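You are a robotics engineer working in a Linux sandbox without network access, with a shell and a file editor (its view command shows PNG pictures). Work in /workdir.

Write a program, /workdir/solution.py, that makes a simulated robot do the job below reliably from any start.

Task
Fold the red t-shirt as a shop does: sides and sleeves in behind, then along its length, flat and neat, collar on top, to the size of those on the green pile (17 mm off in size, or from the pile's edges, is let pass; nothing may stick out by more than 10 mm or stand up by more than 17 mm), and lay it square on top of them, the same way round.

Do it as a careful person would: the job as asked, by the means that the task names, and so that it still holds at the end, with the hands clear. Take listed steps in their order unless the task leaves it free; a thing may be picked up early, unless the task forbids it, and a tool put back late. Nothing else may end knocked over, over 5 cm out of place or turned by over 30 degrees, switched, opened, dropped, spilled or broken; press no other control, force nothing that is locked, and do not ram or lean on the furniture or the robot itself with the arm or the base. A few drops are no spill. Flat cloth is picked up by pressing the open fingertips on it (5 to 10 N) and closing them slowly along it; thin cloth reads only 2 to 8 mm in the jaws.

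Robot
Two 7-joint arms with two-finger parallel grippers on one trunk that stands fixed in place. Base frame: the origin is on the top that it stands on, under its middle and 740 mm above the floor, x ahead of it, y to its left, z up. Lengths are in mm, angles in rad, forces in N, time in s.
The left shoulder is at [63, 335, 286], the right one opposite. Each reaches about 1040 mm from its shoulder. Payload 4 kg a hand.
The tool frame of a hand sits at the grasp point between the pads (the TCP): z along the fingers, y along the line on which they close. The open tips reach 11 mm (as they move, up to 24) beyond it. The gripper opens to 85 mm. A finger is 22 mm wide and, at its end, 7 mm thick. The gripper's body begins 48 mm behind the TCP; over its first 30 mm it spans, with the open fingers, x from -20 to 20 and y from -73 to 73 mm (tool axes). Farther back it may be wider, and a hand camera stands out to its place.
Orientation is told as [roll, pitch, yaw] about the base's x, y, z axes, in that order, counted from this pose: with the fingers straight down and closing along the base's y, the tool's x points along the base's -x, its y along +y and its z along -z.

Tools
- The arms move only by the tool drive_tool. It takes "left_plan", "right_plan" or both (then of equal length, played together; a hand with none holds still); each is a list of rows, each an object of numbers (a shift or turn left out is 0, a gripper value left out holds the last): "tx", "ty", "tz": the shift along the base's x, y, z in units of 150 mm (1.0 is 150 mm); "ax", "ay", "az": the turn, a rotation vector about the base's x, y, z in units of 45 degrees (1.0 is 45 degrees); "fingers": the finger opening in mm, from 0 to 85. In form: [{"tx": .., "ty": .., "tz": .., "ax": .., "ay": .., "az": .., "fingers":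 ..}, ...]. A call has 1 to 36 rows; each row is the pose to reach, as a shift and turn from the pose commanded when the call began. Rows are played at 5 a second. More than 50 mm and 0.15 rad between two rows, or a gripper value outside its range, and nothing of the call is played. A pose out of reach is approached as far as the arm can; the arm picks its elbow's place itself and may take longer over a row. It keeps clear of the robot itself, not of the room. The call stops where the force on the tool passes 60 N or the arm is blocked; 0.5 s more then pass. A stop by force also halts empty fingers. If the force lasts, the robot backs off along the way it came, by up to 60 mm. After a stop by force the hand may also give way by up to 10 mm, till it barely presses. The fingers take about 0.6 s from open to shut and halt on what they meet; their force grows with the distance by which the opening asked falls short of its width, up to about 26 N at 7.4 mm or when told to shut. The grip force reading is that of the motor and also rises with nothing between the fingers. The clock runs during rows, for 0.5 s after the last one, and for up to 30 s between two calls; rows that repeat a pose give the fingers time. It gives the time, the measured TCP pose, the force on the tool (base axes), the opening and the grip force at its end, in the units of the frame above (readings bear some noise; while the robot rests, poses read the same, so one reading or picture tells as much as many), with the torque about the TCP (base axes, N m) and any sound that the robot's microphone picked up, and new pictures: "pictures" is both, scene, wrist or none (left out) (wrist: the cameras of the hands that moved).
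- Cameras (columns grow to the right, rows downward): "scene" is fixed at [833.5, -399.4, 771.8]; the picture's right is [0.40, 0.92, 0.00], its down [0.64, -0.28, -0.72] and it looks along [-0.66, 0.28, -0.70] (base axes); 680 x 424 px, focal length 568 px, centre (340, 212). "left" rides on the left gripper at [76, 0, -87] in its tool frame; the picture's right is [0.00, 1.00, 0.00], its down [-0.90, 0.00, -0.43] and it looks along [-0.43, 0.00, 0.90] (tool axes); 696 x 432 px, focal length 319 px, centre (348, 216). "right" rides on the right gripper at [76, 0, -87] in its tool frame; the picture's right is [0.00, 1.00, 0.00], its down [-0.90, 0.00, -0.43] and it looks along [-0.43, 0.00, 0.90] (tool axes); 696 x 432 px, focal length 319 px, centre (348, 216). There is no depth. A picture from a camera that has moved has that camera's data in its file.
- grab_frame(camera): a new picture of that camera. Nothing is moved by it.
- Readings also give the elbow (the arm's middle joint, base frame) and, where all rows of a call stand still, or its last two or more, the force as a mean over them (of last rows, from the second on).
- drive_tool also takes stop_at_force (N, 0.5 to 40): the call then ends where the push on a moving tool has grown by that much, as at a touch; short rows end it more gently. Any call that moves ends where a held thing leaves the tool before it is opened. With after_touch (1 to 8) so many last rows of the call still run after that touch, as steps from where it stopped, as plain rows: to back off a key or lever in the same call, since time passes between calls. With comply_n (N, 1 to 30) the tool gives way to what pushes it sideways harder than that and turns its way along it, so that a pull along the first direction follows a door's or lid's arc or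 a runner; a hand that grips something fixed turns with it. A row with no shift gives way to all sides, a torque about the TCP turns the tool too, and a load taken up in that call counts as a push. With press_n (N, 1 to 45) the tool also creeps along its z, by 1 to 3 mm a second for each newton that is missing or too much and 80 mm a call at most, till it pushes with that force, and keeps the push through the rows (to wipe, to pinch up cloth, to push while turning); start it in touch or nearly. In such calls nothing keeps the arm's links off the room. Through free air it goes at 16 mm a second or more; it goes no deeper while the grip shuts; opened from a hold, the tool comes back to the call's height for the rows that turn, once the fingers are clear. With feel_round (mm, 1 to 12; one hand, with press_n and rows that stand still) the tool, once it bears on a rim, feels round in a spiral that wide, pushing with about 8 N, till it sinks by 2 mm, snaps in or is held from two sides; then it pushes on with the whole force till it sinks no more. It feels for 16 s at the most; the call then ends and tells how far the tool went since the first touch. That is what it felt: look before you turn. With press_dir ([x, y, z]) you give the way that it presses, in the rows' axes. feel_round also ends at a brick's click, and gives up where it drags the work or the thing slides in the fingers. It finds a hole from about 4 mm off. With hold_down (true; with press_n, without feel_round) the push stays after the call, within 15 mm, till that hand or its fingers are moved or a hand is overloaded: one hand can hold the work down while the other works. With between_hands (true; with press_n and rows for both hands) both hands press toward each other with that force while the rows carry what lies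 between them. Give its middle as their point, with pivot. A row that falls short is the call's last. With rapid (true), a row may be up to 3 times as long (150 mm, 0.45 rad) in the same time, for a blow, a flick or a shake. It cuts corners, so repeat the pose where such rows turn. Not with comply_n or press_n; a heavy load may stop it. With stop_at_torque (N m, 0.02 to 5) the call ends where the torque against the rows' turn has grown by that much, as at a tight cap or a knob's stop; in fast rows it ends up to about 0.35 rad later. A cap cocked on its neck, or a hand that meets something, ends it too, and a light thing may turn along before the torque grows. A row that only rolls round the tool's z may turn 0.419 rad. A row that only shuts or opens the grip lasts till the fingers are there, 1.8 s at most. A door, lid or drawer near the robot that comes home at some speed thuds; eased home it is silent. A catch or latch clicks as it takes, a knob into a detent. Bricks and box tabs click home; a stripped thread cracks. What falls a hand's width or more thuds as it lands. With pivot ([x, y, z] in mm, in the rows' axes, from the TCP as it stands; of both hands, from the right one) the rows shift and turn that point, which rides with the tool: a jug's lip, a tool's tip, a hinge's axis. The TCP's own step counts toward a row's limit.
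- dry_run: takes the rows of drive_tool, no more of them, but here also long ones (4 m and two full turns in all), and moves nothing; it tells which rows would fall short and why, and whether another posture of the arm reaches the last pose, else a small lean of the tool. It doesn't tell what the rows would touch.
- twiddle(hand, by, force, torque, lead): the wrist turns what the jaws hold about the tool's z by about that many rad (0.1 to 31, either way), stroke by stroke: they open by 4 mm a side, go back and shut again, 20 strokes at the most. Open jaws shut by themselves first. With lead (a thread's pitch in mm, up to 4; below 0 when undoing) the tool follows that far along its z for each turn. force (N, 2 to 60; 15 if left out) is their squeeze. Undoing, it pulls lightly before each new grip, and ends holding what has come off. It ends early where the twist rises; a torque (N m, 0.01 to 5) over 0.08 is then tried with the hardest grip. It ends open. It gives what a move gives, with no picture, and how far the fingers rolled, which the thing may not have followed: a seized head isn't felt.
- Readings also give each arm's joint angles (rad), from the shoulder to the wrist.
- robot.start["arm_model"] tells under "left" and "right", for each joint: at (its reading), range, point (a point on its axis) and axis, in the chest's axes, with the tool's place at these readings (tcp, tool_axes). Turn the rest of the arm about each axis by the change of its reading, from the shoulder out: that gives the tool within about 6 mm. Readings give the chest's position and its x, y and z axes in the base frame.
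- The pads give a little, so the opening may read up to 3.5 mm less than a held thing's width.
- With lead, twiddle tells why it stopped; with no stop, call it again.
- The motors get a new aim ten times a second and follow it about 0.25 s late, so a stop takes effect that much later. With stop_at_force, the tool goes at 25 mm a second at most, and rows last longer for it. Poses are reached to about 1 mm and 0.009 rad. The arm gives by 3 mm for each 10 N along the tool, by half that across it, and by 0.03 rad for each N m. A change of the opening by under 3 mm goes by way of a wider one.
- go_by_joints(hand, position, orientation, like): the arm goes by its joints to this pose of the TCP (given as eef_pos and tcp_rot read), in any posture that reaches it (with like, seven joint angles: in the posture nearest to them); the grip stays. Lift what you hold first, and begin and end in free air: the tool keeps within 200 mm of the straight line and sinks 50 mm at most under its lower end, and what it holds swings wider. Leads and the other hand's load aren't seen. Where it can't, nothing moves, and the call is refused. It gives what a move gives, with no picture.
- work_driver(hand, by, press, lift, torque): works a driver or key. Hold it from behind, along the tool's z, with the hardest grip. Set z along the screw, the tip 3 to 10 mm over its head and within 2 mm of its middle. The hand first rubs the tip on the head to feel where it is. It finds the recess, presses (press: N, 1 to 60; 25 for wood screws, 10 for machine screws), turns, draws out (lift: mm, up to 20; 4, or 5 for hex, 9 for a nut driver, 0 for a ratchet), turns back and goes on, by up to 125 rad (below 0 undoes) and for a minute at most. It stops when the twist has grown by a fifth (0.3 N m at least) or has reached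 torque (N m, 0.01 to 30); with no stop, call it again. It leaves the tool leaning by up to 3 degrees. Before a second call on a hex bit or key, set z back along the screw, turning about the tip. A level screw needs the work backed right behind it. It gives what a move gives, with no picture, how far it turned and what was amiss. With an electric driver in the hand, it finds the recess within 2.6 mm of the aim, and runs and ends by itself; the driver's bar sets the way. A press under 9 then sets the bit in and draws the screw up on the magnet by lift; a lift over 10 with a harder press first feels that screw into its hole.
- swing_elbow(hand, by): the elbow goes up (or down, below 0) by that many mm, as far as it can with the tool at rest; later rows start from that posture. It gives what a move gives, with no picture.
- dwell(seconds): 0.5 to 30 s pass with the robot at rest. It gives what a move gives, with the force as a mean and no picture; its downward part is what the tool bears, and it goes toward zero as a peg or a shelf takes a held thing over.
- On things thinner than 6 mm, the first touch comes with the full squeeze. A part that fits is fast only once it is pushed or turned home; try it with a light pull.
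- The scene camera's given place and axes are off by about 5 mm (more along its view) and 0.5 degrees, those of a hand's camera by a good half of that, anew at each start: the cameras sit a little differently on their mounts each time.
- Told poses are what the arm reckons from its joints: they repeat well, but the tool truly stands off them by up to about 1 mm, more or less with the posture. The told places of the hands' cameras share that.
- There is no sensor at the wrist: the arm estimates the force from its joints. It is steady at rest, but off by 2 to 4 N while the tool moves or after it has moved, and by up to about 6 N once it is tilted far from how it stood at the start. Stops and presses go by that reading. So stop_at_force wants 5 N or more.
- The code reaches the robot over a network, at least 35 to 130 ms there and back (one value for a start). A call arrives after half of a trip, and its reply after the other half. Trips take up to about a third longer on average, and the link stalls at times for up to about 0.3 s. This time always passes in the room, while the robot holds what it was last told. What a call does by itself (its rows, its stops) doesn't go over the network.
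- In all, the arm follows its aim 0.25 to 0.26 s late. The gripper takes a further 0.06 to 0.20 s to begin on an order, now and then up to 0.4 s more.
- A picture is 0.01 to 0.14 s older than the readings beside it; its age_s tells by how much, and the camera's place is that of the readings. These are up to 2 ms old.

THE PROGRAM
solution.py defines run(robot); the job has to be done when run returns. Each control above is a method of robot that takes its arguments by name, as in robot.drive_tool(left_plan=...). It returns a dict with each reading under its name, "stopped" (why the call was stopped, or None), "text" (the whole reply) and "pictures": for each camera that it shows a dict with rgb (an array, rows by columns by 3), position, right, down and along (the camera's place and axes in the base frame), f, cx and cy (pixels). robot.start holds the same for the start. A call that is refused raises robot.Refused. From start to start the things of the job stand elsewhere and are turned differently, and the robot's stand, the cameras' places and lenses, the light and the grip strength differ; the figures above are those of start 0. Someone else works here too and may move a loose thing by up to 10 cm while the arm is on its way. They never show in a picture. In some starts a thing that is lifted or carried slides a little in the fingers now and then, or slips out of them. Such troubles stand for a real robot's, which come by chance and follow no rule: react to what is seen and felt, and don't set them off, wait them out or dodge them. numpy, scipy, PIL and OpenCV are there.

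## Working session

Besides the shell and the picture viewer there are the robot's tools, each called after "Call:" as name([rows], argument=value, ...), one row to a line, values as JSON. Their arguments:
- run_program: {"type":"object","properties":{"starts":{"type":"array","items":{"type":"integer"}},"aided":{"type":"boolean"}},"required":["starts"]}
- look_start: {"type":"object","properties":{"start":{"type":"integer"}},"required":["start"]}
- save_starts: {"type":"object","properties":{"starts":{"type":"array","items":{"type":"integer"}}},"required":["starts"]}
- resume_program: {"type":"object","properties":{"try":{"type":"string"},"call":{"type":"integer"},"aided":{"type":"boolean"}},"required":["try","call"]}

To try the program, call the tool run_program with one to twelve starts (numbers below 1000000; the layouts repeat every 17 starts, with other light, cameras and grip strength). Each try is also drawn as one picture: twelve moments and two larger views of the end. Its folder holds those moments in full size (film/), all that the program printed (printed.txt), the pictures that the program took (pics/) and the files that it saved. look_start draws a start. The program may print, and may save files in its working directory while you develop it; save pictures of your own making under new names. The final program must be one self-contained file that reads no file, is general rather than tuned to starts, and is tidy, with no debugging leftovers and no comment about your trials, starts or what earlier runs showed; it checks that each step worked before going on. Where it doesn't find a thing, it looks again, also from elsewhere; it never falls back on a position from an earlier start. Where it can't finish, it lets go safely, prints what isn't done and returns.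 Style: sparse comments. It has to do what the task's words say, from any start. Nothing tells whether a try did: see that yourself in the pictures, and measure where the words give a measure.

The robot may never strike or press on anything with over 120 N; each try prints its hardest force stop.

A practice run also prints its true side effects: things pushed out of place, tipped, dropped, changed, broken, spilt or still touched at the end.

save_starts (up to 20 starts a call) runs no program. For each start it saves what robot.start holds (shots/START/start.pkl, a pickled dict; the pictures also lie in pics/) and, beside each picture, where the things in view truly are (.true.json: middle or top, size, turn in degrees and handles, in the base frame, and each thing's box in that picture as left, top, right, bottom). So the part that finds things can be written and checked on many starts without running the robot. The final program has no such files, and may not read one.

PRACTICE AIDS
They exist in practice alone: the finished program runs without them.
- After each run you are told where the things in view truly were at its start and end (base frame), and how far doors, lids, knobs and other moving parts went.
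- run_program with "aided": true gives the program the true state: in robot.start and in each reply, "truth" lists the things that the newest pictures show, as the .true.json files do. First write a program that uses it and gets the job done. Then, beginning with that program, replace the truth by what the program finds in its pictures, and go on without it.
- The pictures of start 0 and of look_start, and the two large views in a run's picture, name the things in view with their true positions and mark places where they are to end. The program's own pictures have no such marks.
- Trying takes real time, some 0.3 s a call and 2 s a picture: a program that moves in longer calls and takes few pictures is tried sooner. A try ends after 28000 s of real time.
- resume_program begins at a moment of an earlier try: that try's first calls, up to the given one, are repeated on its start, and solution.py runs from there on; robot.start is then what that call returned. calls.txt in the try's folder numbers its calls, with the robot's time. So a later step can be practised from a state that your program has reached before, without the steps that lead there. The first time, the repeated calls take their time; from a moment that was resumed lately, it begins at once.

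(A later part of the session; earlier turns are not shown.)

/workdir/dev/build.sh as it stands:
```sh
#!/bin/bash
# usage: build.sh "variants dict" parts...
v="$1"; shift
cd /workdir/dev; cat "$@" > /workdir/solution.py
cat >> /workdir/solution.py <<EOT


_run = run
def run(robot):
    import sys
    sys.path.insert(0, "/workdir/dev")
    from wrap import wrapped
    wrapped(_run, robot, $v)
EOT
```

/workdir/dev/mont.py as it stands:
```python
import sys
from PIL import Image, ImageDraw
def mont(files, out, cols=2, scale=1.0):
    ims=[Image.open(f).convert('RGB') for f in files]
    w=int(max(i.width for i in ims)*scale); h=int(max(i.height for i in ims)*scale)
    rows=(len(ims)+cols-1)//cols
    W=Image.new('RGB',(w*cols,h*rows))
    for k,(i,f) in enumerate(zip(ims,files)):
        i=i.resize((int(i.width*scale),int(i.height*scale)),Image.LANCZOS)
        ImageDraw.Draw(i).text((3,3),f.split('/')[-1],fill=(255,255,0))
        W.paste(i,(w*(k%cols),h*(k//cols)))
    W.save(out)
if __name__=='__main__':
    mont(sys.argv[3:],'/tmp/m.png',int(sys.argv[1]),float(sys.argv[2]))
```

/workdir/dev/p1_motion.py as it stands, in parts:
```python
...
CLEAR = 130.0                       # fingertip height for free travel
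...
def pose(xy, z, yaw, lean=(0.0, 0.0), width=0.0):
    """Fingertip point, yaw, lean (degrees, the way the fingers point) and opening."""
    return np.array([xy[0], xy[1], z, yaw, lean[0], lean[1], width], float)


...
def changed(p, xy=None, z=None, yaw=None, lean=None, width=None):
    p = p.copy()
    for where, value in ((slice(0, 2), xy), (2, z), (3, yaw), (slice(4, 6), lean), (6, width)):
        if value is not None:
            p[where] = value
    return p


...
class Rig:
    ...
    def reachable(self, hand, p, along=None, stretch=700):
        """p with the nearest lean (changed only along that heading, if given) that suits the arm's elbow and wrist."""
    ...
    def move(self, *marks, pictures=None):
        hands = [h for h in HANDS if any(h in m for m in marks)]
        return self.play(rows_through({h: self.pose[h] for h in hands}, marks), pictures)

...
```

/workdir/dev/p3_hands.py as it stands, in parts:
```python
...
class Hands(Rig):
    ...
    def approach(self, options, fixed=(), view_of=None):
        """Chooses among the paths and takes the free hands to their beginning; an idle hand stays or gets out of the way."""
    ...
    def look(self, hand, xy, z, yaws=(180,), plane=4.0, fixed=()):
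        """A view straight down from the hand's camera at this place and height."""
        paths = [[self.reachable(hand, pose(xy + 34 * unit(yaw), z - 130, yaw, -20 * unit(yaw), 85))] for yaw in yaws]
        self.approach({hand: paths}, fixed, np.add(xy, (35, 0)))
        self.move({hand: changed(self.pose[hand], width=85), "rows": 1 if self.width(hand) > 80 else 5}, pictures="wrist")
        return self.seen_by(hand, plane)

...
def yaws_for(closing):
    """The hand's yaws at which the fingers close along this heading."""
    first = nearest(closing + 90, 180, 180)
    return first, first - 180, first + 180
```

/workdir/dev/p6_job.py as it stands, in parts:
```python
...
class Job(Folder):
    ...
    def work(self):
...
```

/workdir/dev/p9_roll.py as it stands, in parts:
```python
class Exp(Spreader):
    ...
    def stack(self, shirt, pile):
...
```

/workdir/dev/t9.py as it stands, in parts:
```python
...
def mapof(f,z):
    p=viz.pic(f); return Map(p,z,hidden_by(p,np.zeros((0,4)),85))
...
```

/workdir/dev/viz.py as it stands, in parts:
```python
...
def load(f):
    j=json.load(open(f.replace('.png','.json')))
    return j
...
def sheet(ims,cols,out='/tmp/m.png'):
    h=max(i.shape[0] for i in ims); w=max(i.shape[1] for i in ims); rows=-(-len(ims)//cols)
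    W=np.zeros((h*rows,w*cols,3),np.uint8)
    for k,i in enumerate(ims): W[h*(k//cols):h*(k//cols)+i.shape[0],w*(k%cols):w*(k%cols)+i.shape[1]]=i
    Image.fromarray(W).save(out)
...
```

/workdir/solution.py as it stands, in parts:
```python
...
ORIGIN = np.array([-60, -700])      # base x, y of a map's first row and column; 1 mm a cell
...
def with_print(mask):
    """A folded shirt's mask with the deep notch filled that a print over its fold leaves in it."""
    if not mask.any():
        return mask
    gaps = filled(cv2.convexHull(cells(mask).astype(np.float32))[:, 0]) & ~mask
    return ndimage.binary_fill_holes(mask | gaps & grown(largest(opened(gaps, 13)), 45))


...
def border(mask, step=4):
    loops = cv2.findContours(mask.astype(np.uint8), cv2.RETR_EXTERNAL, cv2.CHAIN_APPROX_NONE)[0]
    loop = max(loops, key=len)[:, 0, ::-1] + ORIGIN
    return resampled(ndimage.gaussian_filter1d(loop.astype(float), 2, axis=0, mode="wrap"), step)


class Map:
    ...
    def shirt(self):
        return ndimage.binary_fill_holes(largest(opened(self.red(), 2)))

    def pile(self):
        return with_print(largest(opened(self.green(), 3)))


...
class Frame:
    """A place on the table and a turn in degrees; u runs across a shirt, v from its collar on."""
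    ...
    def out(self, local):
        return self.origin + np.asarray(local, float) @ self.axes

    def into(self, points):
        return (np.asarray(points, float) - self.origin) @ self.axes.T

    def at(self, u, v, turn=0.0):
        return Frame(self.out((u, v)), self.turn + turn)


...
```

View /workdir/runs/022_start7/film.png

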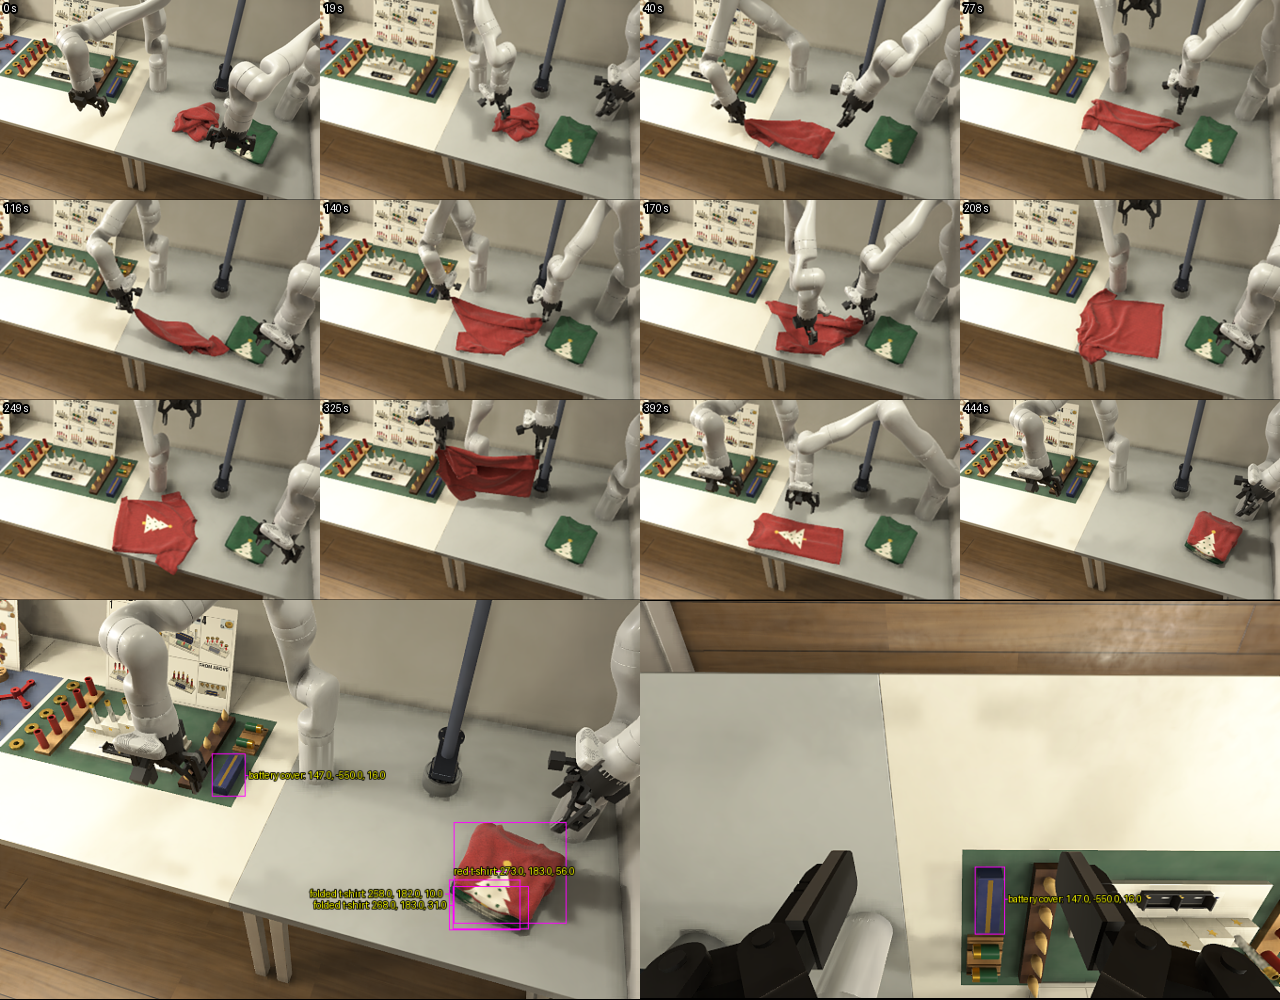

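```bash
cd /workdir/runs; F=""; for s in 0 3 4 5 6 7; do F="$F $(ls 022_start$s/pics/*left.png | tail -1)"; done; echo $F; python ../dev/mont.py 3 0.8 $F; for s in 0 3 4 5 6 7; do grep "  T " 022_start$s/log.txt | tail -1 | cut -c1-400; done
```

```text
022_start0/pics/139_left.png 022_start3/pics/144_left.png 022_start4/pics/136_left.png 022_start5/pics/184_left.png 022_start6/pics/106_left.png 022_start7/pics/135_left.png
      T [[238, 229, 44], [257, 318, 49], [244, 288, 49], [254, 275, 47]] neck [194.0, 319.0, 40.0] top 86.0 open 0.32 {}
      T [[255, 76, 45], [259, 202, 44], [258, 107, 60], [291, 140, 48]] neck [208.0, 137.0, 42.0] top 78.0 open 0.3 {}
      T [[234, 105, 45], [284, 229, 48], [268, 147, 57], [296, 170, 50]] neck [224.0, 186.0, 43.0] top 81.0 open 0.3 {}
      T [[231, 277, 50], [294, 374, 38], [243, 327, 43], [265, 281, 63]] neck [196.0, 310.0, 43.0] top 86.0 open 0.3 {}
      T [[302, 151, 48], [351, 267, 55], [309, 186, 62], [333, 210, 55]] neck [281.0, 231.0, 44.0] top 83.0 open 0.3 {}
      T [[185, 168, 48], [248, 266, 56], [200, 206, 46], [218, 203, 46]] neck [156.0, 211.0, 41.0] top 80.0 open 0.3 {}
```

View /tmp/m.png

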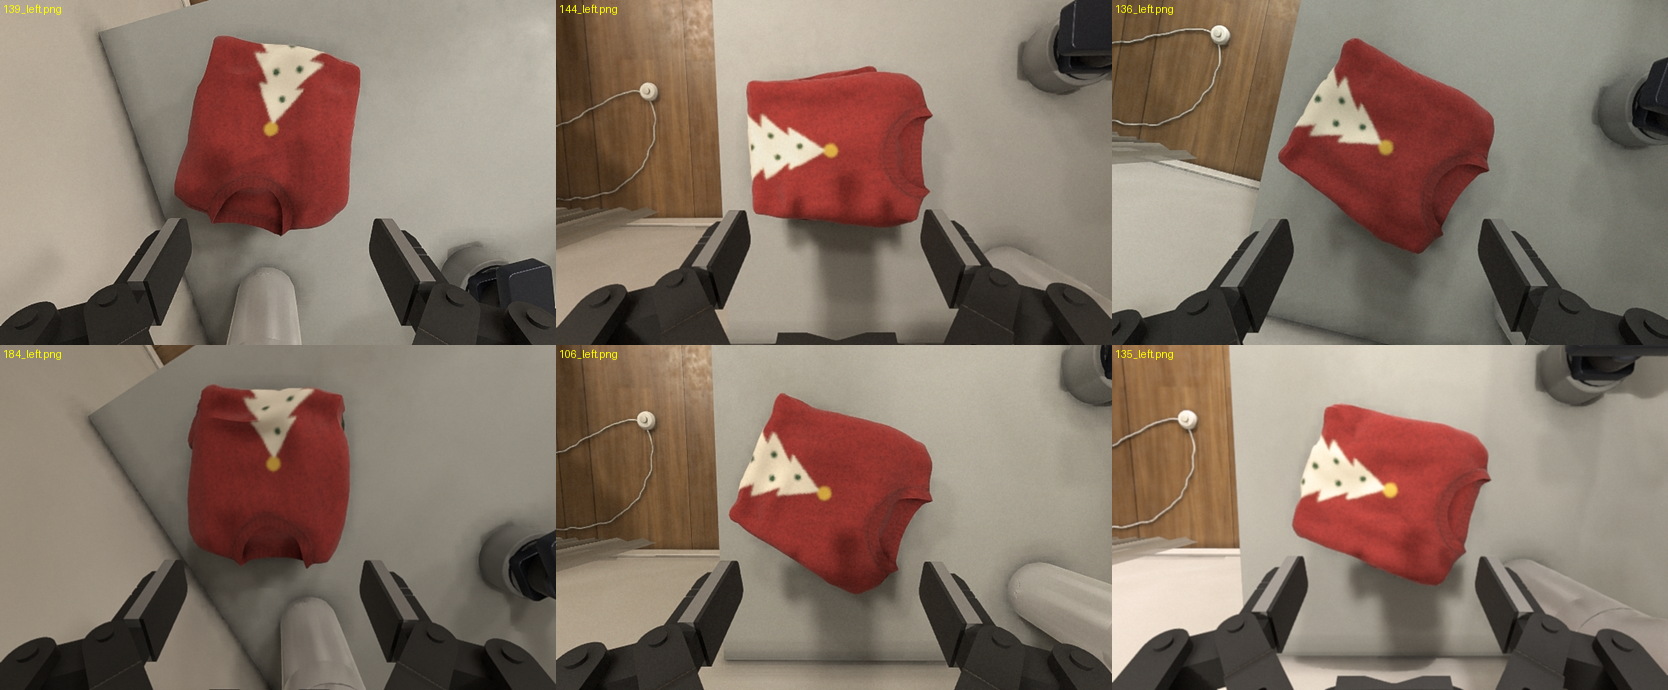

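```bash
cd /workdir/runs; ls 022_start7/pics | tail -5; cat ../shots/7/pics/000_scene.true.json | python -c "
import json,sys
d=json.load(sys.stdin)
for t in d['things']: print(t)
print([k for k in d])"; sed -n '/do stack/,$p' 022_start7/log.txt | cut -c1-260; cat ../dev/viz.py
```

```text
127_left.png
127_right.json
127_right.png
135_left.json
135_left.png
{'name': 'red t-shirt', 'centre': [233.0, -70.0, 26.0], 'corners': [[349.0, -57.0, 5.0], [258.0, 27.0, 31.0], [105.0, -27.0, 7.0], [246.0, -184.0, 8.0]], 'top_z': 73.0, 'own_corners': [[214.0, -71.0, 1.0], [268.0, -110.0, 1.0], [303.0, -134.0, 5.0], [143.0, -30.0, 1.0]], 'lies_open': 0.24, 'neck': [280.0, -175.0, 1.0], 'box': [365, 217, 467, 302]}
{'name': 'folded t-shirt', 'centre': [268.0, 183.0, 31.0], 'size': [189.0, 229.0, 21.0], 'yaw': 74.0, 'tilt': 0, 'foot_top_z': [21.0, 42.0], 'box': [492, 253, 590, 349]}
{'name': 'folded t-shirt', 'centre': [258.0, 182.0, 10.0], 'size': [189.0, 229.0, 21.0], 'yaw': 71.0, 'tilt': 0, 'foot_top_z': [-2.0, 22.0], 'box': [477, 305, 552, 350]}
{'name': 'battery cover', 'centre': [147.0, -550.0, 16.0], 'size': [124.0, 40.0, 31.0], 'yaw': 180.0, 'tilt': 0, 'foot_top_z': [0.0, 31.0], 'box': [225, 163, 260, 208]}
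['time_s', 'things']
== do stack
edge [ 399.6 -457.5] 4.2 bent 2.6 aside 0.6 length 439 neck 1.00 [432.3 435.3 433.3 437.7 435.5]
widths [[191.  187.7 181.7 179.5 178.2 177.5 177.5 176.9 177.  177.3 178.2 179.6 181.4]]
approach clear 42 {'left': array([-1. , -0.3, -0.7,  2.2, -0.5,  1.3,  2. ])}
#87 go_by t373.7 r1262 | l [269, 224, 277] F[-1, 1, -1] w85.2/0
#88 drive t374.5 r1263 | l [269, 224, 277] F[-1, 1, -1] w85.2/0 pics:left
pile [269.5 181.1] 253.9414092766207 0.9758064516129032 0.9513603391981063
choices [-21.9   6.3]
approach clear 6 {'left': array([ 1.2,  0.8, -0. ,  1.1,  0.3,  1.1, -1.4]), 'right': array([-0.1,  0.6, -0.5,  1.7,  0.2,  1.2, -0.4])}
#89 go_by t381.0 r1268 | r [440, -500, 304] F[0, -1, 0] w85.2/0
#90 go_by t391.5 r1273 | l [324, -231, 152] F[1, 0, -1] w85.2/0
#91 go_by t394.7 r1275 | r [435, -223, 153] F[-1, 0, 0] w85.2/0
#92 drive t395.9 r1277 | l [324, -231, 81] F[0, 0, 1] w44.0/0 | r [436, -222, 81] F[-1, 1, 1] w44.8/0 pics:right,left
drift {'left': array([3., 0.]), 'right': array([-1.,  0.])}
#93 drive t404.7 r1343 | l [325, -233, 30] F[0, 0, 3] w6.4/17 | r [438, -223, 30] F[0, 1, 6] w4.8/34
      T [[395, -40, 2], [328, -58, 2], [430, -364, 5], [364, -344, 1]] neck [406.0, -434.0, 2.0] top 29.0 open 0.48 {}
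#94 drive t409.1 r1374 | l [279, 86, 320] F[0, 1, -2] w5.2/34 | r [331, -13, 318] F[0, -1, 1] w4.4/34
      T [[329, 33, 108], [271, 120, 118], [297, 46, 123], [302, 60, 150]] neck [287.0, 37.0, 88.0] top 316.0 open 0.11 {}
#95 drive t412.7 r1397 | l [178, 265, 318] F[-1, 1, -2] w4.8/34 | r [148, 158, 318] F[0, 0, 1] w4.4/34 pics:right,left
      T [[152, 177, 102], [179, 270, 113], [139, 219, 124], [153, 222, 144]] neck [132.0, 218.0, 86.0] top 313.0 open 0.11 {}
#96 drive t416.4 r1425 | l [381, 207, 83] F[-2, 1, -1] w4.8/33 | r [350, 100, 83] F[0, 0, 1] w4.4/35
      T [[185, 168, 49], [251, 265, 56], [200, 207, 48], [218, 203, 47]] neck [157.0, 212.0, 41.0] top 80.0 open 0.29 {}
#97 drive t423.7 r1463 | l [396, 213, 152] F[1, 2, 0] w85.2/0 | r [360, 87, 152] F[0, -1, 0] w85.2/0
      T [[185, 168, 48], [248, 266, 56], [200, 206, 46], [218, 203, 46]] neck [156.0, 211.0, 41.0] top 80.0 open 0.3 {}
approach clear 43 {'left': array([-1. , -0.3, -0.7,  2.2, -0.5,  1.3,  2. ]), 'right': array([-0.4,  0.3,  0. ,  1.6, -0. ,  1.3,  0.4])}
#98 go_by t428.9 r1466 | l [520, 190, 324] F[0, 1, -1] w85.2/0
#99 go_by t434.7 r1469 | l [270, 223, 278] F[0, 0, 0] w85.2/0
#100 go_by t443.5 r1474 | r [440, -500, 304] F[0, 0, 1] w84.8/0
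#101 drive t444.2 r1476 | l [270, 223, 278] F[-1, 1, 0] w85.2/0 pics:left
packet edges [-9.1 -1.   6.1 -3.3] size [204.7 228.7] turn 1.0 worst 17.9 green 0
== end True ['ends', 'ends', 'shoulders', 'hem', 'shoulders', 'far side', 'near side', 'stack', 'check']
import json, sys, numpy as np, cv2
from PIL import Image
sys.path.insert(0,'/workdir')
def load(f):
    j=json.load(open(f.replace('.png','.json')))
    return j
def pic(f):
    j=load(f); p={k:np.array(j[k]) if isinstance(j[k],list) else j[k] for k in j}
    p['rgb']=np.array(Image.open(f).convert('RGB')); return p
def top(f, z=3, box=(60,560,-480,80), scale=2, grid=50):
    """top view: up = +x, left = +y"""
    p=pic(f)
    xs=np.arange(box[1],box[0],-1/scale); ys=np.arange(box[3],box[2],-1/scale)
    x,y=np.meshgrid(xs,ys,indexing='ij')
    v=np.stack([x,y,np.full(x.shape,z)],-1)-p['position']; d=np.maximum(v@p['along'],1e-3)
    u=(p['cx']+p['f']*(v@p['right'])/d-.5).astype(np.float32); w=(p['cy']+p['f']*(v@p['down'])/d-.5).astype(np.float32)
    im=cv2.remap(p['rgb'],u,w,cv2.INTER_CUBIC).copy()
    px=lambda q:(int(round((box[3]-q[1])*scale)),int(round((box[1]-q[0])*scale)))
    if grid:
        for gx in range(-100,700,grid):
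            for gy in range(-700,600,grid):
                cv2.drawMarker(im,px((gx,gy)),(0,255,255),cv2.MARKER_CROSS,5,1)
        for gx in range(-100,700,100): cv2.putText(im,str(gx),(2,px((gx,0))[1]),0,.4,(0,0,255),1)
        for gy in range(-700,600,100): cv2.putText(im,str(gy),(px((0,gy))[0]-12,im.shape[0]-3),0,.4,(0,0,255),1)
    cv2.putText(im,f.split('runs/')[-1].replace('/pics',''),(2,12),0,.4,(255,255,0),1)
    return im,px
def sheet(ims,cols,out='/tmp/m.png'):
    h=max(i.shape[0] for i in ims); w=max(i.shape[1] for i in ims); rows=-(-len(ims)//cols)
    W=np.zeros((h*rows,w*cols,3),np.uint8)
    for k,i in enumerate(ims): W[h*(k//cols):h*(k//cols)+i.shape[0],w*(k%cols):w*(k%cols)+i.shape[1]]=i
    Image.fromarray(W).save(out)
if __name__=='__main__':
    cols,scale=int(sys.argv[1]),float(sys.argv[2])
    sheet([top(f,scale=scale)[0] for f in sys.argv[3:]],cols)
```

```bash
cd /workdir/dev; cat t9.py | head -30; cat > t12.py <<'E'
import sys,glob,re; sys.path.insert(0,'/workdir')
import viz, numpy as np, cv2, solution as S
from solution import *
from t9 import mapof
np.set_printoptions(precision=0,suppress=True,linewidth=200)
ims=[]
for d in sys.argv[1:]:
    log=open(d+'/log.txt').read()
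    m=re.findall(r'pile \[(.*?)\] (\S+)',log)[-1]; c=np.array(m[0].split(),float); pile=Frame(c,float(m[1])).at(0,-114.5)
    f=sorted(glob.glob(d+'/pics/*left.png'))[-1]
    v=mapof(f,60); mask=with_print(v.shirt()); loc=pile.into(border(mask,2)[0])
    vs=np.arange(25,220,30)
    e=np.array([[loc[abs(loc[:,1]-x)<4,0].min(),loc[abs(loc[:,1]-x)<4,0].max()] for x in vs])
    print(d[-10:],'lo',e[:,0],'hi',e[:,1],'w',np.diff(e).T[0],'v',np.array([loc[:,1].min(),loc[:,1].max()]))
    print('    strip',np.array(re.findall(r'widths \[\[(.*?)\]\]',log)[-1].split(),float))
    g=np.stack(np.meshgrid(np.arange(-130,130,.8),np.arange(-30,260,.8)),-1)
    p=pile.out(g)-ORIGIN; im=cv2.remap(v.rgb,p[...,1].astype('f'),p[...,0].astype('f'),cv2.INTER_CUBIC)[:,::-1]
    im=np.clip(im*1.25,0,255).astype(np.uint8).copy()
    cv2.rectangle(im,(int(35.5/.8),int(30/.8)),(int(224.5/.8),int(259/.8)),(0,255,0),1); cv2.putText(im,d[-10:],(2,12),0,.4,(255,255,0),1); ims.append(im)
viz.sheet(ims,min(len(ims),4 if len(ims)!=6 else 3))
E
python t12.py ../runs/022_start{0,3,4,5,6,7}
```

```text
import sys; sys.path.insert(0,'/workdir')
import viz, numpy as np, cv2, solution as S
from solution import *
def local(p,fr,z,outline,box=(-140,140,-40,270),sc=2.5):
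    us=np.arange(box[0],box[1],1/sc); vs=np.arange(box[2],box[3],1/sc)
    P=fr.out(np.stack(np.meshgrid(us,vs),-1)); u,v,_=project(p,np.concatenate([P,np.full(P.shape[:2]+(1,),z)],-1))
    im=cv2.remap(p['rgb'],(u-.5).astype(np.float32),(v-.5).astype(np.float32),cv2.INTER_CUBIC).copy()
    px=lambda q:(int((q[0]-box[0])*sc),int((q[1]-box[2])*sc))
    for q in outline: cv2.circle(im,px(q),1,(255,0,255),-1)
    return im
def mapof(f,z):
    p=viz.pic(f); return Map(p,z,hidden_by(p,np.zeros((0,4)),85))
if __name__=='__main__':
    ims=[]
    for f in sys.argv[1:]:
        v=mapof(f,30); m=v.pile(); fr,off=PACKET.fit(m,v.seen); print(fr.out((0,114.5)),fr.turn,(off<8).mean(),m.sum()/PACKET.area)
        ims+=[local(v.picture,fr,36,np.vstack([PACKET.points,fr.into(border(m,3)[0])]))]
    ims.append(local(v.picture,Frame((324,226),265).at(0,-114.5),36,PACKET.points))
    viz.sheet(ims,3)
022_start0 lo [-117. -115. -108. -106. -104.  -97.  -90.] hi [ 96. 106. 102.  97.  94.  92.  90.] w [213. 222. 210. 203. 198. 189. 180.] v [-12. 222.]
    strip [183. 186. 183. 181. 180. 181. 178. 174. 178. 178. 177. 177. 177.]
022_start3 lo [ -99. -103. -100.  -96.  -91.  -87.  -82.] hi [90. 96. 98. 95. 90. 87. 88.] w [189. 198. 198. 191. 181. 175. 170.] v [ -8. 223.]
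    strip [176. 173. 170. 169. 170. 169. 169. 170. 171. 171. 171. 171. 172.]
022_start4 lo [-104. -109. -107. -104.  -98.  -95.  -93.] hi [100. 104. 104.  98.  94.  93.  91.] w [205. 213. 211. 203. 192. 188. 184.] v [ -7. 229.]
    strip [185. 181. 179. 176. 175. 176. 177. 178. 178. 178. 179. 178. 177.]
022_start5 lo [-101. -114. -113. -110. -105. -106.  -94.] hi [77. 86. 90. 90. 89. 81. 80.] w [178. 200. 203. 200. 193. 187. 173.] v [  2. 226.]
    strip [177. 177. 176. 174. 174. 173. 174. 175. 176. 176. 176. 178. 179.]
022_start6 lo [-104. -110. -108. -103.  -98.  -93.  -88.] hi [ 93. 102. 103.  98.  93.  86.  86.] w [197. 212. 211. 202. 190. 179. 174.] v [  0. 228.]
    strip [173. 178. 178. 176. 176. 177. 178. 178. 180. 180. 181. 182. 183.]
022_start7 lo [-100. -102. -100.  -98.  -91.  -90.  -86.] hi [94. 99. 99. 94. 92. 90. 87.] w [194. 201. 199. 192. 183. 181. 173.] v [  0. 225.]
    strip [191. 188. 182. 180. 178. 178. 178. 177. 177. 177. 178. 180. 181.]
```

View /tmp/m.png

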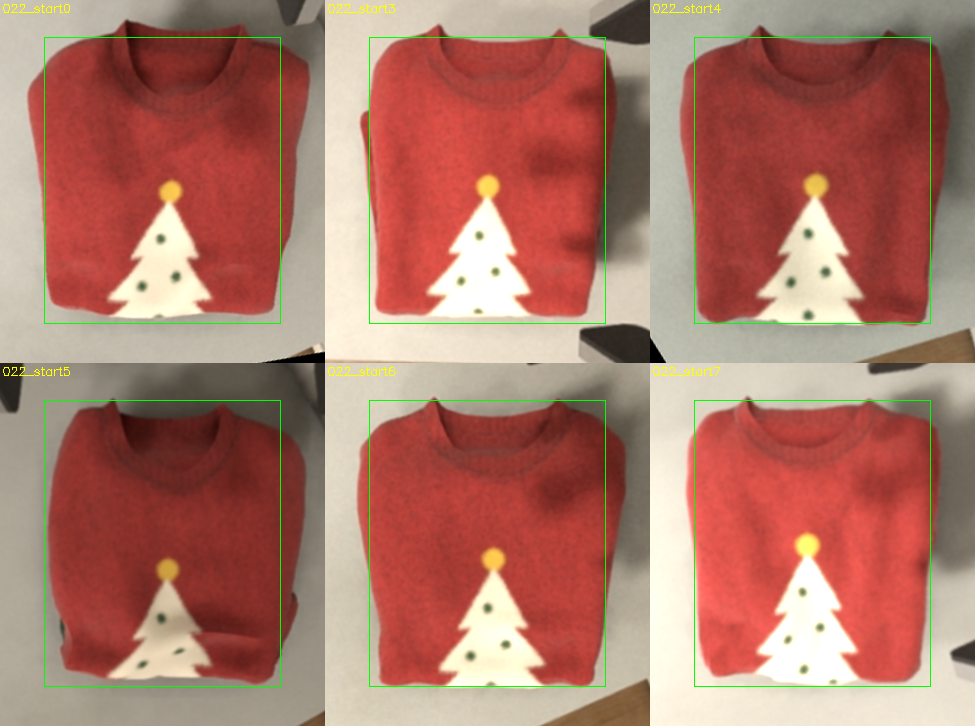

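```bash
cd /workdir/dev; for f in p9_roll.py p9_hang.py p9_side.py; do echo "#### $f"; cat $f | cut -c1-220; done; ls ../runs | tr '\n' ' '
```

```text
#### p9_roll.py


class Exp(Spreader):
    def grasp(self, paths, mask, follow=True):
        offs = self.hover(paths, mask)
        moved = {h: [changed(p, xy=p[:2] + offs[h] * (follow or k < 4)) for k, p in enumerate(path)] for h, path in paths.items()}
        self.move({h: changed(p[1], z=p[1][2] + 12) for h, p in moved.items()}, {h: changed(p[1], z=p[1][2] - 1) for h, p in moved.items()})
        self.move({**{h: changed(p[2], z=p[2][2] + 1) for h, p in moved.items()}, "rows": 6}, {**{h: changed(p[2], z=p[2][2] + 2) for h, p in moved.items()}, "rows": 2})
        self.check_hold(paths)
        return moved

    def box(self, shirt):
        pts = border(shirt.mask, 2)[0]
        centre, _, ang = cv2.minAreaRect(pts.astype(np.float32))
        fr = Frame(centre, nearest(ang, 185, 90))
        fr = Frame(fr.out((0, fr.into(pts)[:, 1].min())), fr.turn)
        pts = fr.into(pts)
        print("box", fr.origin, fr.turn, pts.min(0), pts.max(0))
        return fr, pts

    def corners(self, fr, pts, v, stations, inside=18, width=44, z0=2, apart=6):
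        """stations: (middle, z, turn, lean vector)"""
        line = pts[np.abs(pts[:, 1] - v) < 10]
        us = {h: SIDE[h] * ((SIDE[h] * line[:, 0]).max() - inside) for h in HANDS}
        span = us["right"] - us["left"]
        print("span", span)
        options = {}
        for h in HANDS:
            options[h] = []
            ap = -apart * SIDE[h]
            for yaw in yaws_for(fr.turn):
                path = [self.reachable(h, pose(fr.out((us[h] + SIDE[h] * 8, v)), z, yaw, ap * unit(fr.turn) * 0, width=width), yaw) for z in (CLEAR, z0)]
                path.append(changed(path[1], xy=fr.out((us[h], v)), width=0))
                path += [self.reachable(h, pose(c + SIDE[h] * span / 2 * unit(a), z, yaw + a - fr.turn, lean + ap * unit(a))) for c, z, a, lean in stations]
                options[h].append(path)
        return options

    def fold_length(self, shirt):
        fr, pts = self.box(shirt)
        pin = 38
        hang = pts[:, 1].max() - pin
        w = fr.axes[1]
        tip = 95
        st = [(pin, 60, 0), (-20, 320, 0), (150, 330, 0), (tip + np.sqrt(hang ** 2 - 320 ** 2), 320, 0), (tip + 215, 235, 0), (tip + 190, 185, 0), (tip + 120, 135, 0), (tip + 45, 60, 15), (tip + 12, 24, 20)]
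        paths = self.grasp(self.approach(self.corners(fr, pts, pin, [(fr.out((0, v)), z, fr.turn, lean * w) for v, z, lean in st])), shirt.mask)
        self.carry(paths, 3, 5, pictures="scene")
        self.carry(paths, 5, 7, pictures="scene")
        self.carry(paths, 7, 9, pictures="both")
        self.carry(paths, 9, pictures="scene")
        self.release(HANDS, 40)

    def stack(self, shirt, pile):
        fr, pts = self.box(shirt)
        pin = self.var.get("pin", 45)
        hang = pts[:, 1].max() - pin
        a0, a1 = fr.turn, pile.turn
        f, w = pile.axes[1], fr.axes[1]
        end = pile.out((0, 112 - hang))
        mid = fr.out((0, pin))
        side = -10 * pile.axes[0]
        no = np.zeros(2)
        stations = [(mid + 10 * w, 50, a0, no), (mid + 60 * w, hang - 20, a0, no), (mid + 60 * w, hang + 70, a0, no), ((360, 60), hang + 75, (a0 + a1) / 2, side / 2),
                    (end + (hang - 12) * f, hang + 75, a1, side), (end + (hang - 12) * f, hang + 36, a1, side), (end + 0.65 * hang * f, 42 + 0.8 * hang, a1, side),
                    (end + 0.3 * hang * f, 50 + 0.42 * hang, a1, side), (end + 12 * f, 80, a1, side), (end, 58, a1, side)]
        paths = self.grasp(self.approach(self.corners(fr, pts, pin, stations, width=54, inside=20)), shirt.mask, False)
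        print(paths["left"][-1], paths["right"][-1])
        self.carry(paths, 3, 6, pictures="both")
        self.carry(paths, 6, 9, pictures="both")
        self.carry(paths, 9, pictures="both")
        self.release(HANDS, 44)


def run(robot):
    g = Exp(robot)
    g.var = robot.var
    see = lambda z: Shirt(g.look("right", (300, -190), 330, plane=z))
    steps = g.var.get("steps", "ls")
    shirt = see(10)
    if "l" in steps:
        g.fold_length(shirt)
        shirt = see(14)
    if "s" in steps:
        pile = Frame((324, 226), 85 + 180)
        g.stack(shirt, pile)
        g.look("left", pile.origin - (50, 0), 300)
#### p9_hang.py


class Exp(Spreader):
    def hanging(self, fr, pile):
        """fr: the middle of the fold line."""
        var = self.var
        half = var.get("u", 58)
        spots = {"left": fr.out((-half, 0)), "right": fr.out((half, 0))}
        span = 2 * half + var.get("pull", 0)
        mid = fr.origin
        a0, a1 = fr.turn - 180, pile.turn - 180
        end = pile.out((0, 114.5 - 12))
        f = pile.axes[1]
        side, fw = var.get("side", 12), 15
        stations = [(mid, 60, a0, 0, 0), (mid, 170, a0, 0, 0), (mid, 300, a0, 0, 0), (mid + (-20, 120), 300, (a0 + a1) / 2, fw / 2, .5), (end - 215 * f, 300, a1, fw, 1),
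                    (end - 215 * f, 262, a1, fw, 1), (end - 175 * f, 225, a1, fw, 1), (end - 115 * f, 160, a1, fw, 1), (end - 50 * f, 92, a1, 20, 1), (end - 15 * f, 68, a1, 20, 1), (end, 62, a1, 20, 1)]
        if var.get("table"):
            f, end, a1 = fr.axes[1], mid, a0
            stations = [(mid, 60, a0, 0, 0), (mid, 170, a0, 0, 0), (mid, 258, a0, 0, 0), (mid - 100 * f, 258, a0, 0, 0), (end - 215 * f, 258, a1, 0, 0)]
            stations += [(end - b * f, z - 42, a1, l, 0) for b, z, l in ((215, 262, 5), (175, 225, 10), (115, 160, 15), (50, 92, 15), (15, 68, 20), (0, 62, 20))]
        options = {}
        for h in HANDS:
            options[h] = []
            for yaw in yaws_for(fr.turn + 90):
                ap = var.get("ap", 14) * SIDE[h]
                path = [self.reachable(h, pose(spots[h], z, yaw, ap * unit(a0), width=var.get("w", 44)), yaw) for z in (CLEAR, var.get("z", 3))]
                path += [self.reachable(h, pose(c - SIDE[h] * span / 2 * unit(a), z, yaw + a - a0, -lean * f + (ap + k * side) * unit(a))) for c, z, a, lean, k in stations]
                options[h].append(path)
        return options


def run(robot):
    g = Exp(robot)
    g.var = var = robot.var
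    print(var)
    shirt = Shirt(g.look("right", (300, -190), 330, plane=10))
    pts = border(shirt.mask, 2)[0]
    (cx, cy), _, ang = cv2.minAreaRect(pts.astype(np.float32))
    fr = Frame((cx, cy), nearest(ang, 185, 90))
    loc = fr.into(pts)
    at = loc[:, 1].min() + 232
    line = loc[np.abs(loc[:, 1] - at) < 15]
    c = (line[:, 0].min() + line[:, 0].max()) / 2
    print("strip", loc.min(0), loc.max(0), fr.turn, line[:, 0].min(), line[:, 0].max())
    pile = Frame((324, 226), 85 + 180)     # u toward the right hand, v from the collar to the fold
    paths = g.approach(g.hanging(Frame(fr.out((c, at)), fr.turn), pile))
    print(paths["left"][1], paths["right"][1], paths["left"][-1], paths["right"][-1])
    g.hover(paths, shirt.mask)
    g.pinch({h: p[1] for h, p in paths.items()})
    g.carry(paths, 2, 5, pictures="both")
    g.carry(paths, 5, 8)
    g.carry(paths, 8)
    g.release(HANDS, 34)
    g.look("right", (300, -110), 250) if var.get("table") else g.look("left", pile.origin - (60, 0), 250)
#### p9_side.py


def run(robot):
    g = Spreader(robot)
    g.var = robot.var
    for xy, yaw in (((370, -330), 90), ((260, -290), 225 - 180)):
        c = np.array([370, -130.0])
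        way = unit(heading(c - xy))
        opts = [[pose(xy, z, y, 52 * way, 85) for z in (CLEAR + 10, 40)] for y in (heading(way), heading(way) - 360, heading(way) + 360)]
        paths = g.approach({"right": opts})
        g.move({"right": paths["right"][1]}, {"right": paths["right"][1]}, pictures="both")
002_start7 003_start0 004_start7 005_start0 005_start12 005_start16 005_start7 006_start1 006_start10 006_start11 006_start13 006_start14 006_start2 006_start3 006_start4 006_start5 006_start6 006_start8 006_start9 007_start12 007_start14 007_start16 007_start2 007_start4 007_start6 007_start7 007_start9 008_start17 008_start18 008_start19 008_start20 008_start21 008_start22 008_start23 008_start24 008_start25 008_start26 008_start27 008_start28 009_start26 010_start26 011_start26 012_start19 013_start26 014_start26 015_start26 016_start26 017_start26 018_start26 019_start26 020_start26 021_start0 021_start1 021_start10 021_start11 021_start2 021_start3 021_start4 021_start5 021_start6 021_start7 021_start8 021_start9 022_start0 022_start1 022_start10 022_start11 022_start2 022_start3 022_start4 022_start5 022_start6 022_start7 022_start8 022_start9 
```

```bash
cd /workdir/runs; ls 022_start6/pics | tail -12 | tr '\n' ' '; python ../dev/mont.py 2 0.8 $(ls 022_start6/pics/*t.png | tail -5| head -4)
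```

```text
090_left.json 090_left.png 095_left.json 095_left.png 095_right.json 095_right.png 099_left.json 099_left.png 099_right.json 099_right.png 106_left.json 106_left.png 
```

View /tmp/m.png

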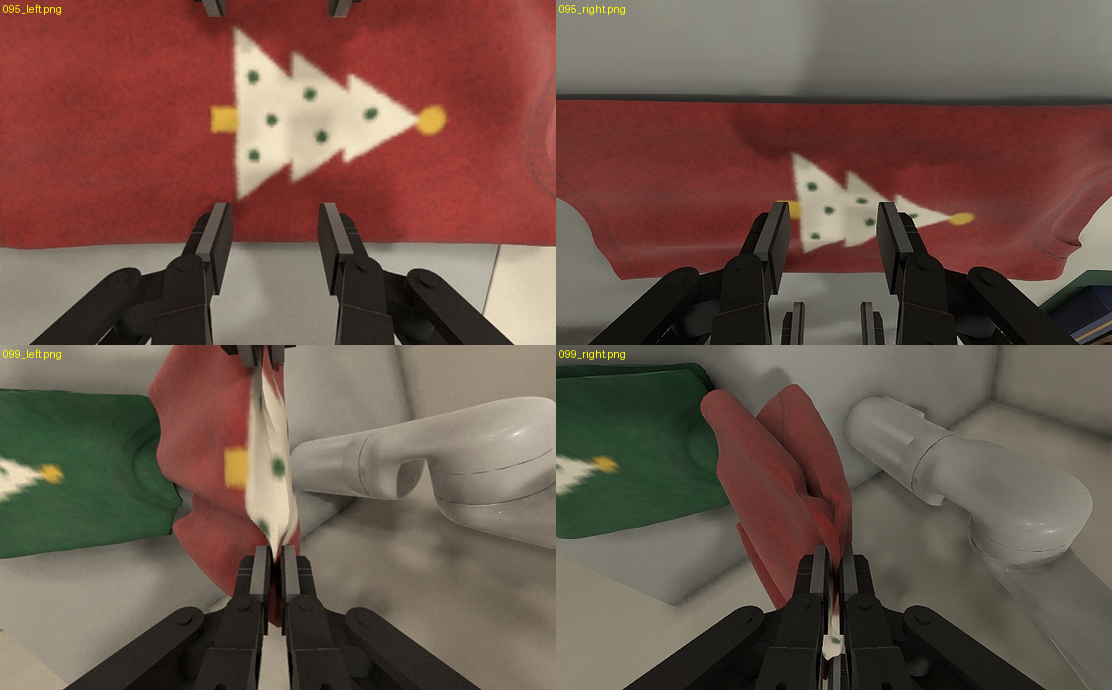

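```bash
cd /workdir/runs; for d in 009 010 011 013 014 015 016 017 018 019 020; do echo "$d: $(grep -E 'def (fold_length|hanging|valley|stack|fold_[a-z_]*|book[a-z_]*)' ${d}_start26/solution.py | sed 's/ *def //;s/(.*//' | tr '\n' ' ') | $(grep -c '^#' ${d}_start26/log.txt) calls | $(tail -1 ${d}_start26/solution.py | cut -c1-200)"; done; ls 015_start26/pics | grep png | tr '\n' ' '
```

```text
009:  | 24 calls |     wrapped(_run, robot, {})
010:  | 1 calls |     wrapped(_run, robot, {})
011:  | 15 calls |     wrapped(_run, robot, {})
013: fold_length stack  | 26 calls |     wrapped(_run, robot, {})
014: fold_side fold_length stack  | 42 calls |     wrapped(_run, robot, {})
015: fold_side fold_length stack  | 13 calls |     wrapped(_run, robot, {26:dict(steps='l')})
016: hanging  | 13 calls |     wrapped(_run, robot, {'all':dict(table=1,least=-25),'r16':dict(u=62,ap=16),'r17':dict(u=52,ap=22)})
017: hanging  | 13 calls |     wrapped(_run, robot, {'all':dict(table=1,least=-25),'r16':dict(u=62,ap=16),'r17':dict(u=52,ap=22)})
018:  | 2 calls |     wrapped(_run, robot, {'all':dict(least=-25)})
019: fold_far_side fold_near_side hanging stack  | 28 calls |     wrapped(_run, robot, {'all':dict(least=-15)})
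020: fold_far_side fold_near_side hanging stack  | 8 calls |     wrapped(_run, robot, {'all':dict(least=-15,steps='c')})
078_right.png 080_right.png 084_left.png 084_right.png 087_scene.png 088_left.png 088_right.png 088_scene.png 092_right.png 
```

```bash
cd /workdir/runs; ls 013_start26/pics 014_start26/pics | grep png | tr '\n' ' '; grep -E "^      T" 015_start26/log.txt | tail -1;  python ../dev/mont.py 3 0.6 015_start26/pics/{080_right,087_scene,088_scene,088_left,088_right,092_right}.png
```

```text
078_right.png 079_right.png 083_left.png 083_right.png 086_scene.png 087_scene.png 088_left.png 088_right.png 088_scene.png 089_scene.png 094_right.png 097_left.png 097_right.png 101_left.png 101_right.png 101_scene.png 102_left.png 102_right.png 102_scene.png 103_left.png 103_right.png 103_scene.png 107_left.png 046_right.png 048_right.png 052_left.png 052_right.png 057_scene.png 058_scene.png 063_right.png 067_left.png 067_right.png 070_left.png 070_right.png 070_scene.png 075_right.png 079_left.png 079_right.png 082_scene.png 083_left.png 083_right.png 083_scene.png 087_right.png 093_left.png 093_right.png 096_left.png 096_right.png 096_scene.png 097_left.png 097_right.png 097_scene.png       T [[280, -42, 31], [194, -54, 32], [310, -98, 5], [226, -130, 24]] neck [233.0, -28.0, 2.0] top 45.0 open 0.28 {}
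```

View /tmp/m.png

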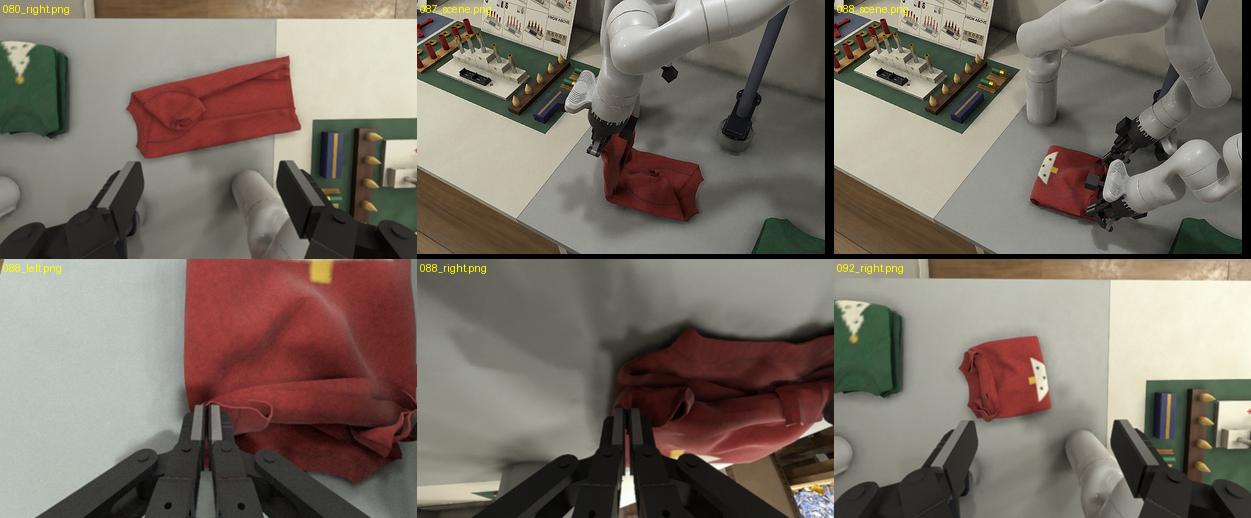

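```bash
cd /workdir/runs; grep -E "^      T" 013_start26/log.txt | cut -c1-150;  python ../dev/mont.py 4 0.5 013_start26/pics/{079_right,086_scene,087_scene,088_scene,089_scene,094_right,101_scene,102_scene,103_scene,107_left}.png
```

```text
      T [[337, -421, 2], [439, -406, 2], [325, -74, 2], [385, -72, 17]] neck [342.0, 2.0, 2.0] top 28.0 open 0.55 {}
      T [[337, -421, 2], [439, -406, 2], [325, -74, 1], [385, -72, 17]] neck [343.0, 4.0, 2.0] top 27.0 open 0.55 {}
      T [[337, -418, 2], [438, -403, 2], [327, -68, 1], [387, -67, 12]] neck [341.0, 2.0, 3.0] top 26.0 open 0.54 {}
      T [[338, -85, 2], [425, -55, 1], [440, 50, 188], [229, 9, 184]] neck [337.0, 59.0, 318.0] top 338.0 open 0.21 {}
      T [[285, -276, 2], [477, -291, 13], [480, -309, 197], [255, -348, 186]] neck [370.0, -292.0, 314.0] top 343.0 open 0.15 {}
      T [[286, -280, 2], [471, -295, 10], [476, -258, 58], [255, -298, 50]] neck [366.0, -244.0, 182.0] top 206.0 open 0.24 {}
      T [[284, -277, 2], [471, -293, 8], [463, -189, 1], [255, -236, 2]] neck [349.0, -68.0, 13.0] top 52.0 open 0.47 {}
      T [[284, -277, 2], [471, -293, 8], [463, -189, 1], [255, -236, 2]] neck [357.0, -65.0, 2.0] top 48.0 open 0.47 {}
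      T [[284, -277, 2], [471, -293, 8], [463, -189, 1], [255, -236, 2]] neck [356.0, -65.0, 2.0] top 43.0 open 0.47 {}
      T [[284, -276, 2], [471, -293, 8], [465, -190, 1], [252, -231, 1]] neck [356.0, -66.0, 2.0] top 38.0 open 0.46 {}
      T [[246, -200, 23], [457, -121, 37], [446, -125, 267], [259, -168, 267]] neck [358.0, -128.0, 352.0] top 396.0 open 0.14 {}
      T [[466, 108, 4], [448, 349, 2], [415, 312, 231], [417, 118, 228]] neck [393.0, 219.0, 322.0] top 361.0 open 0.18 {}
      T [[465, 108, 2], [449, 351, 2], [190, 344, 1], [222, 150, 26]] neck [111.0, 244.0, 55.0] top 86.0 open 0.6 {}
      T [[465, 108, 2], [449, 351, 2], [191, 345, 1], [224, 148, 26]] neck [122.0, 240.0, 2.0] top 62.0 open 0.6 {}
```

View /tmp/m.png

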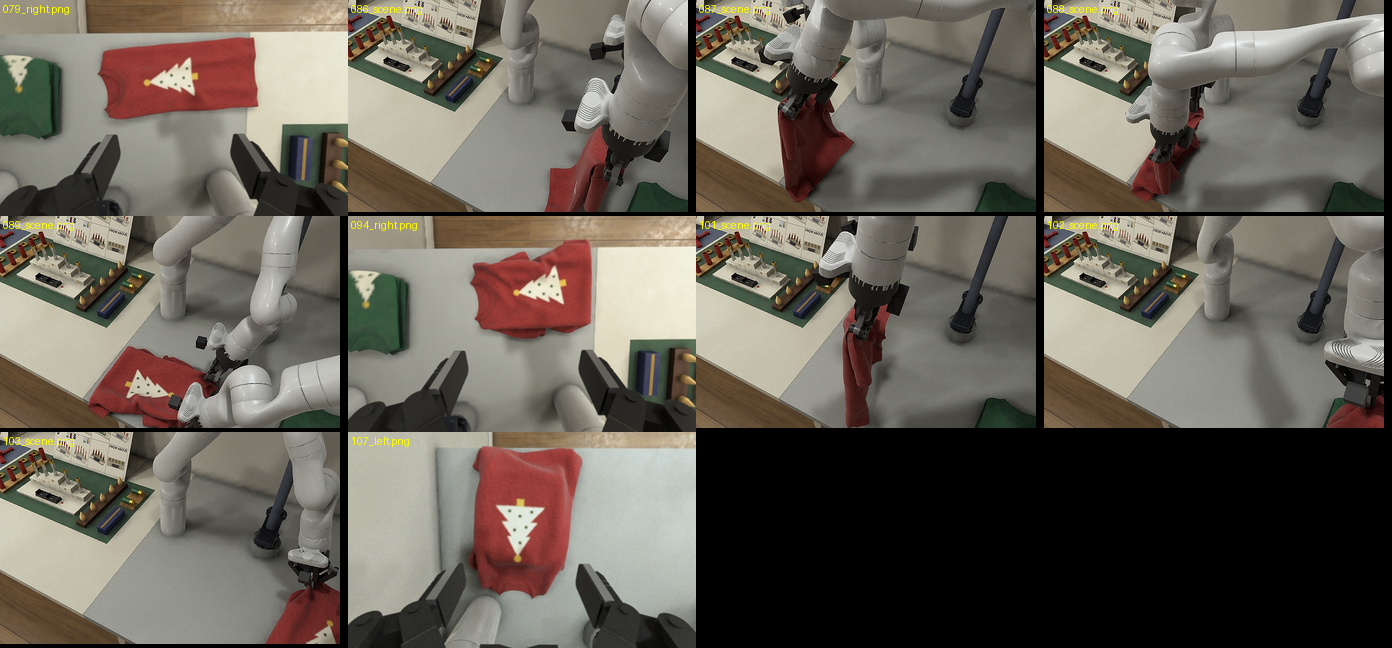

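```bash
cd /workdir/dev; for s in 0 4 6; do grep -n -B2 -A1 "== do stack" ../runs/022_start$s/log.txt | cut -c1-120; grep -B2 "== do far" ../runs/022_start$s/log.txt | cut -c1-120; done
cat > p9_scan.py <<'E'


def scan(job, centre, z=300, hand="left", tag="scan"):
    job.look(hand, centre, z + 60, (90, 105, 120, 135, 150, 165, 180))
    base = job.pose[hand].copy()
    print("==", tag)
    for d in ((55, 0), (0, -60), (-40, -20), (20, 40)):
        p = job.reachable(hand, changed(base, xy=base[:2] + d, z=base[2] - 60))
        job.move({hand: p}, {hand: p}, pictures="wrist")
    job.move({hand: base})


def pat(job, spots, z):
    for uv in spots:
        spot = job.pile.out(uv)
        paths = job.approach({"left": [[job.reachable("left", pose(spot, h, yaw, width=22)) for h in (CLEAR, z)] for yaw in yaws_for(job.pile.turn)]})
        p = paths["left"]
        job.move({"left": p[0]}, {"left": changed(p[1], z=z + 25)}, {"left": p[1], "step": 8}, {"left": p[1], "rows": 4})
        job.move({"left": changed(p[1], z=z + 25), "step": 12}, {"left": p[0]}, pictures="wrist")


def run(robot):
    job = Job(robot)
    job.var = robot.var
    job.steps = list(job.var.get("steps", []))
    done = job.work()
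    print("== end", done, job.steps)
    if done:
        scan(job, job.pile.out((0, 114)))
        if job.var.get("pat"):
            pat(job, job.var["pat"], job.var.get("patz", 48))
            scan(job, job.pile.out((0, 114)))
E
./build.sh "{'all':dict(steps=['near side'],n=2,pat=[(-45,65),(45,65),(0,90),(-45,110),(45,110)])}" $(cat parts) p9_scan.py
```

```text
179-#90 go_by t400.2 r1288 | l [520, 190, 324] F[3, -1, 1] w84.7/0
180-#91 drive t401.0 r1290 | r [282, -224, 402] F[0, 0, -2] w85.3/0 pics:right
181:== do stack
182-edge [ 398.4 -456.3] 3.8 bent 1.6 aside -3.2 length 437 neck 0.88 [436.2 436.8 432.9 433.  433.7]
#71 drive t335.2 r1109 | r [233, -201, 532] F[-1, 0, -3] w85.3/0 pics:right
area 0.94 body 0.94 neck 0.48 top 0.95 hem 0.93 up 1 [ 365.2 -460.2] 12.195362584343961
== do far side
169-#85 go_by t377.8 r1301 | l [520, 190, 324] F[1, 0, -2] w85.2/0
170-#86 drive t378.6 r1302 | r [282, -225, 402] F[3, 1, 2] w84.8/0 pics:right
171:== do stack
172-edge [ 396.6 -454. ] 3.8 bent 0.7 aside -10.8 length 433 neck 1.00 [433.2 433.4 429.3 431.6 431.7]
#66 drive t310.6 r1118 | r [232, -201, 532] F[2, 1, 3] w84.8/0 pics:right
area 0.94 body 0.98 neck 1.00 top 1.00 hem 1.00 up 1 [ 371.3 -458.5] 13.576092972227725
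== do far side
120-#61 go_by t248.9 r852 | l [520, 190, 324] F[0, 1, 2] w85.1/0
121-#62 drive t249.7 r854 | r [282, -225, 402] F[-2, 1, -3] w85.1/0 pics:right
122:== do stack
123-edge [ 398.7 -451.8] 3.1 bent 1.7 aside -6.1 length 442 neck 1.00 [441.8 440.6 437.1 438.8 440.4]
#42 drive t187.1 r660 | r [233, -201, 532] F[-2, 0, -2] w85.1/0 pics:right
area 0.98 body 1.00 neck 1.00 top 1.00 hem 1.00 up 1 [ 359.8 -458.5] 11.778283376026845
== do far side
```

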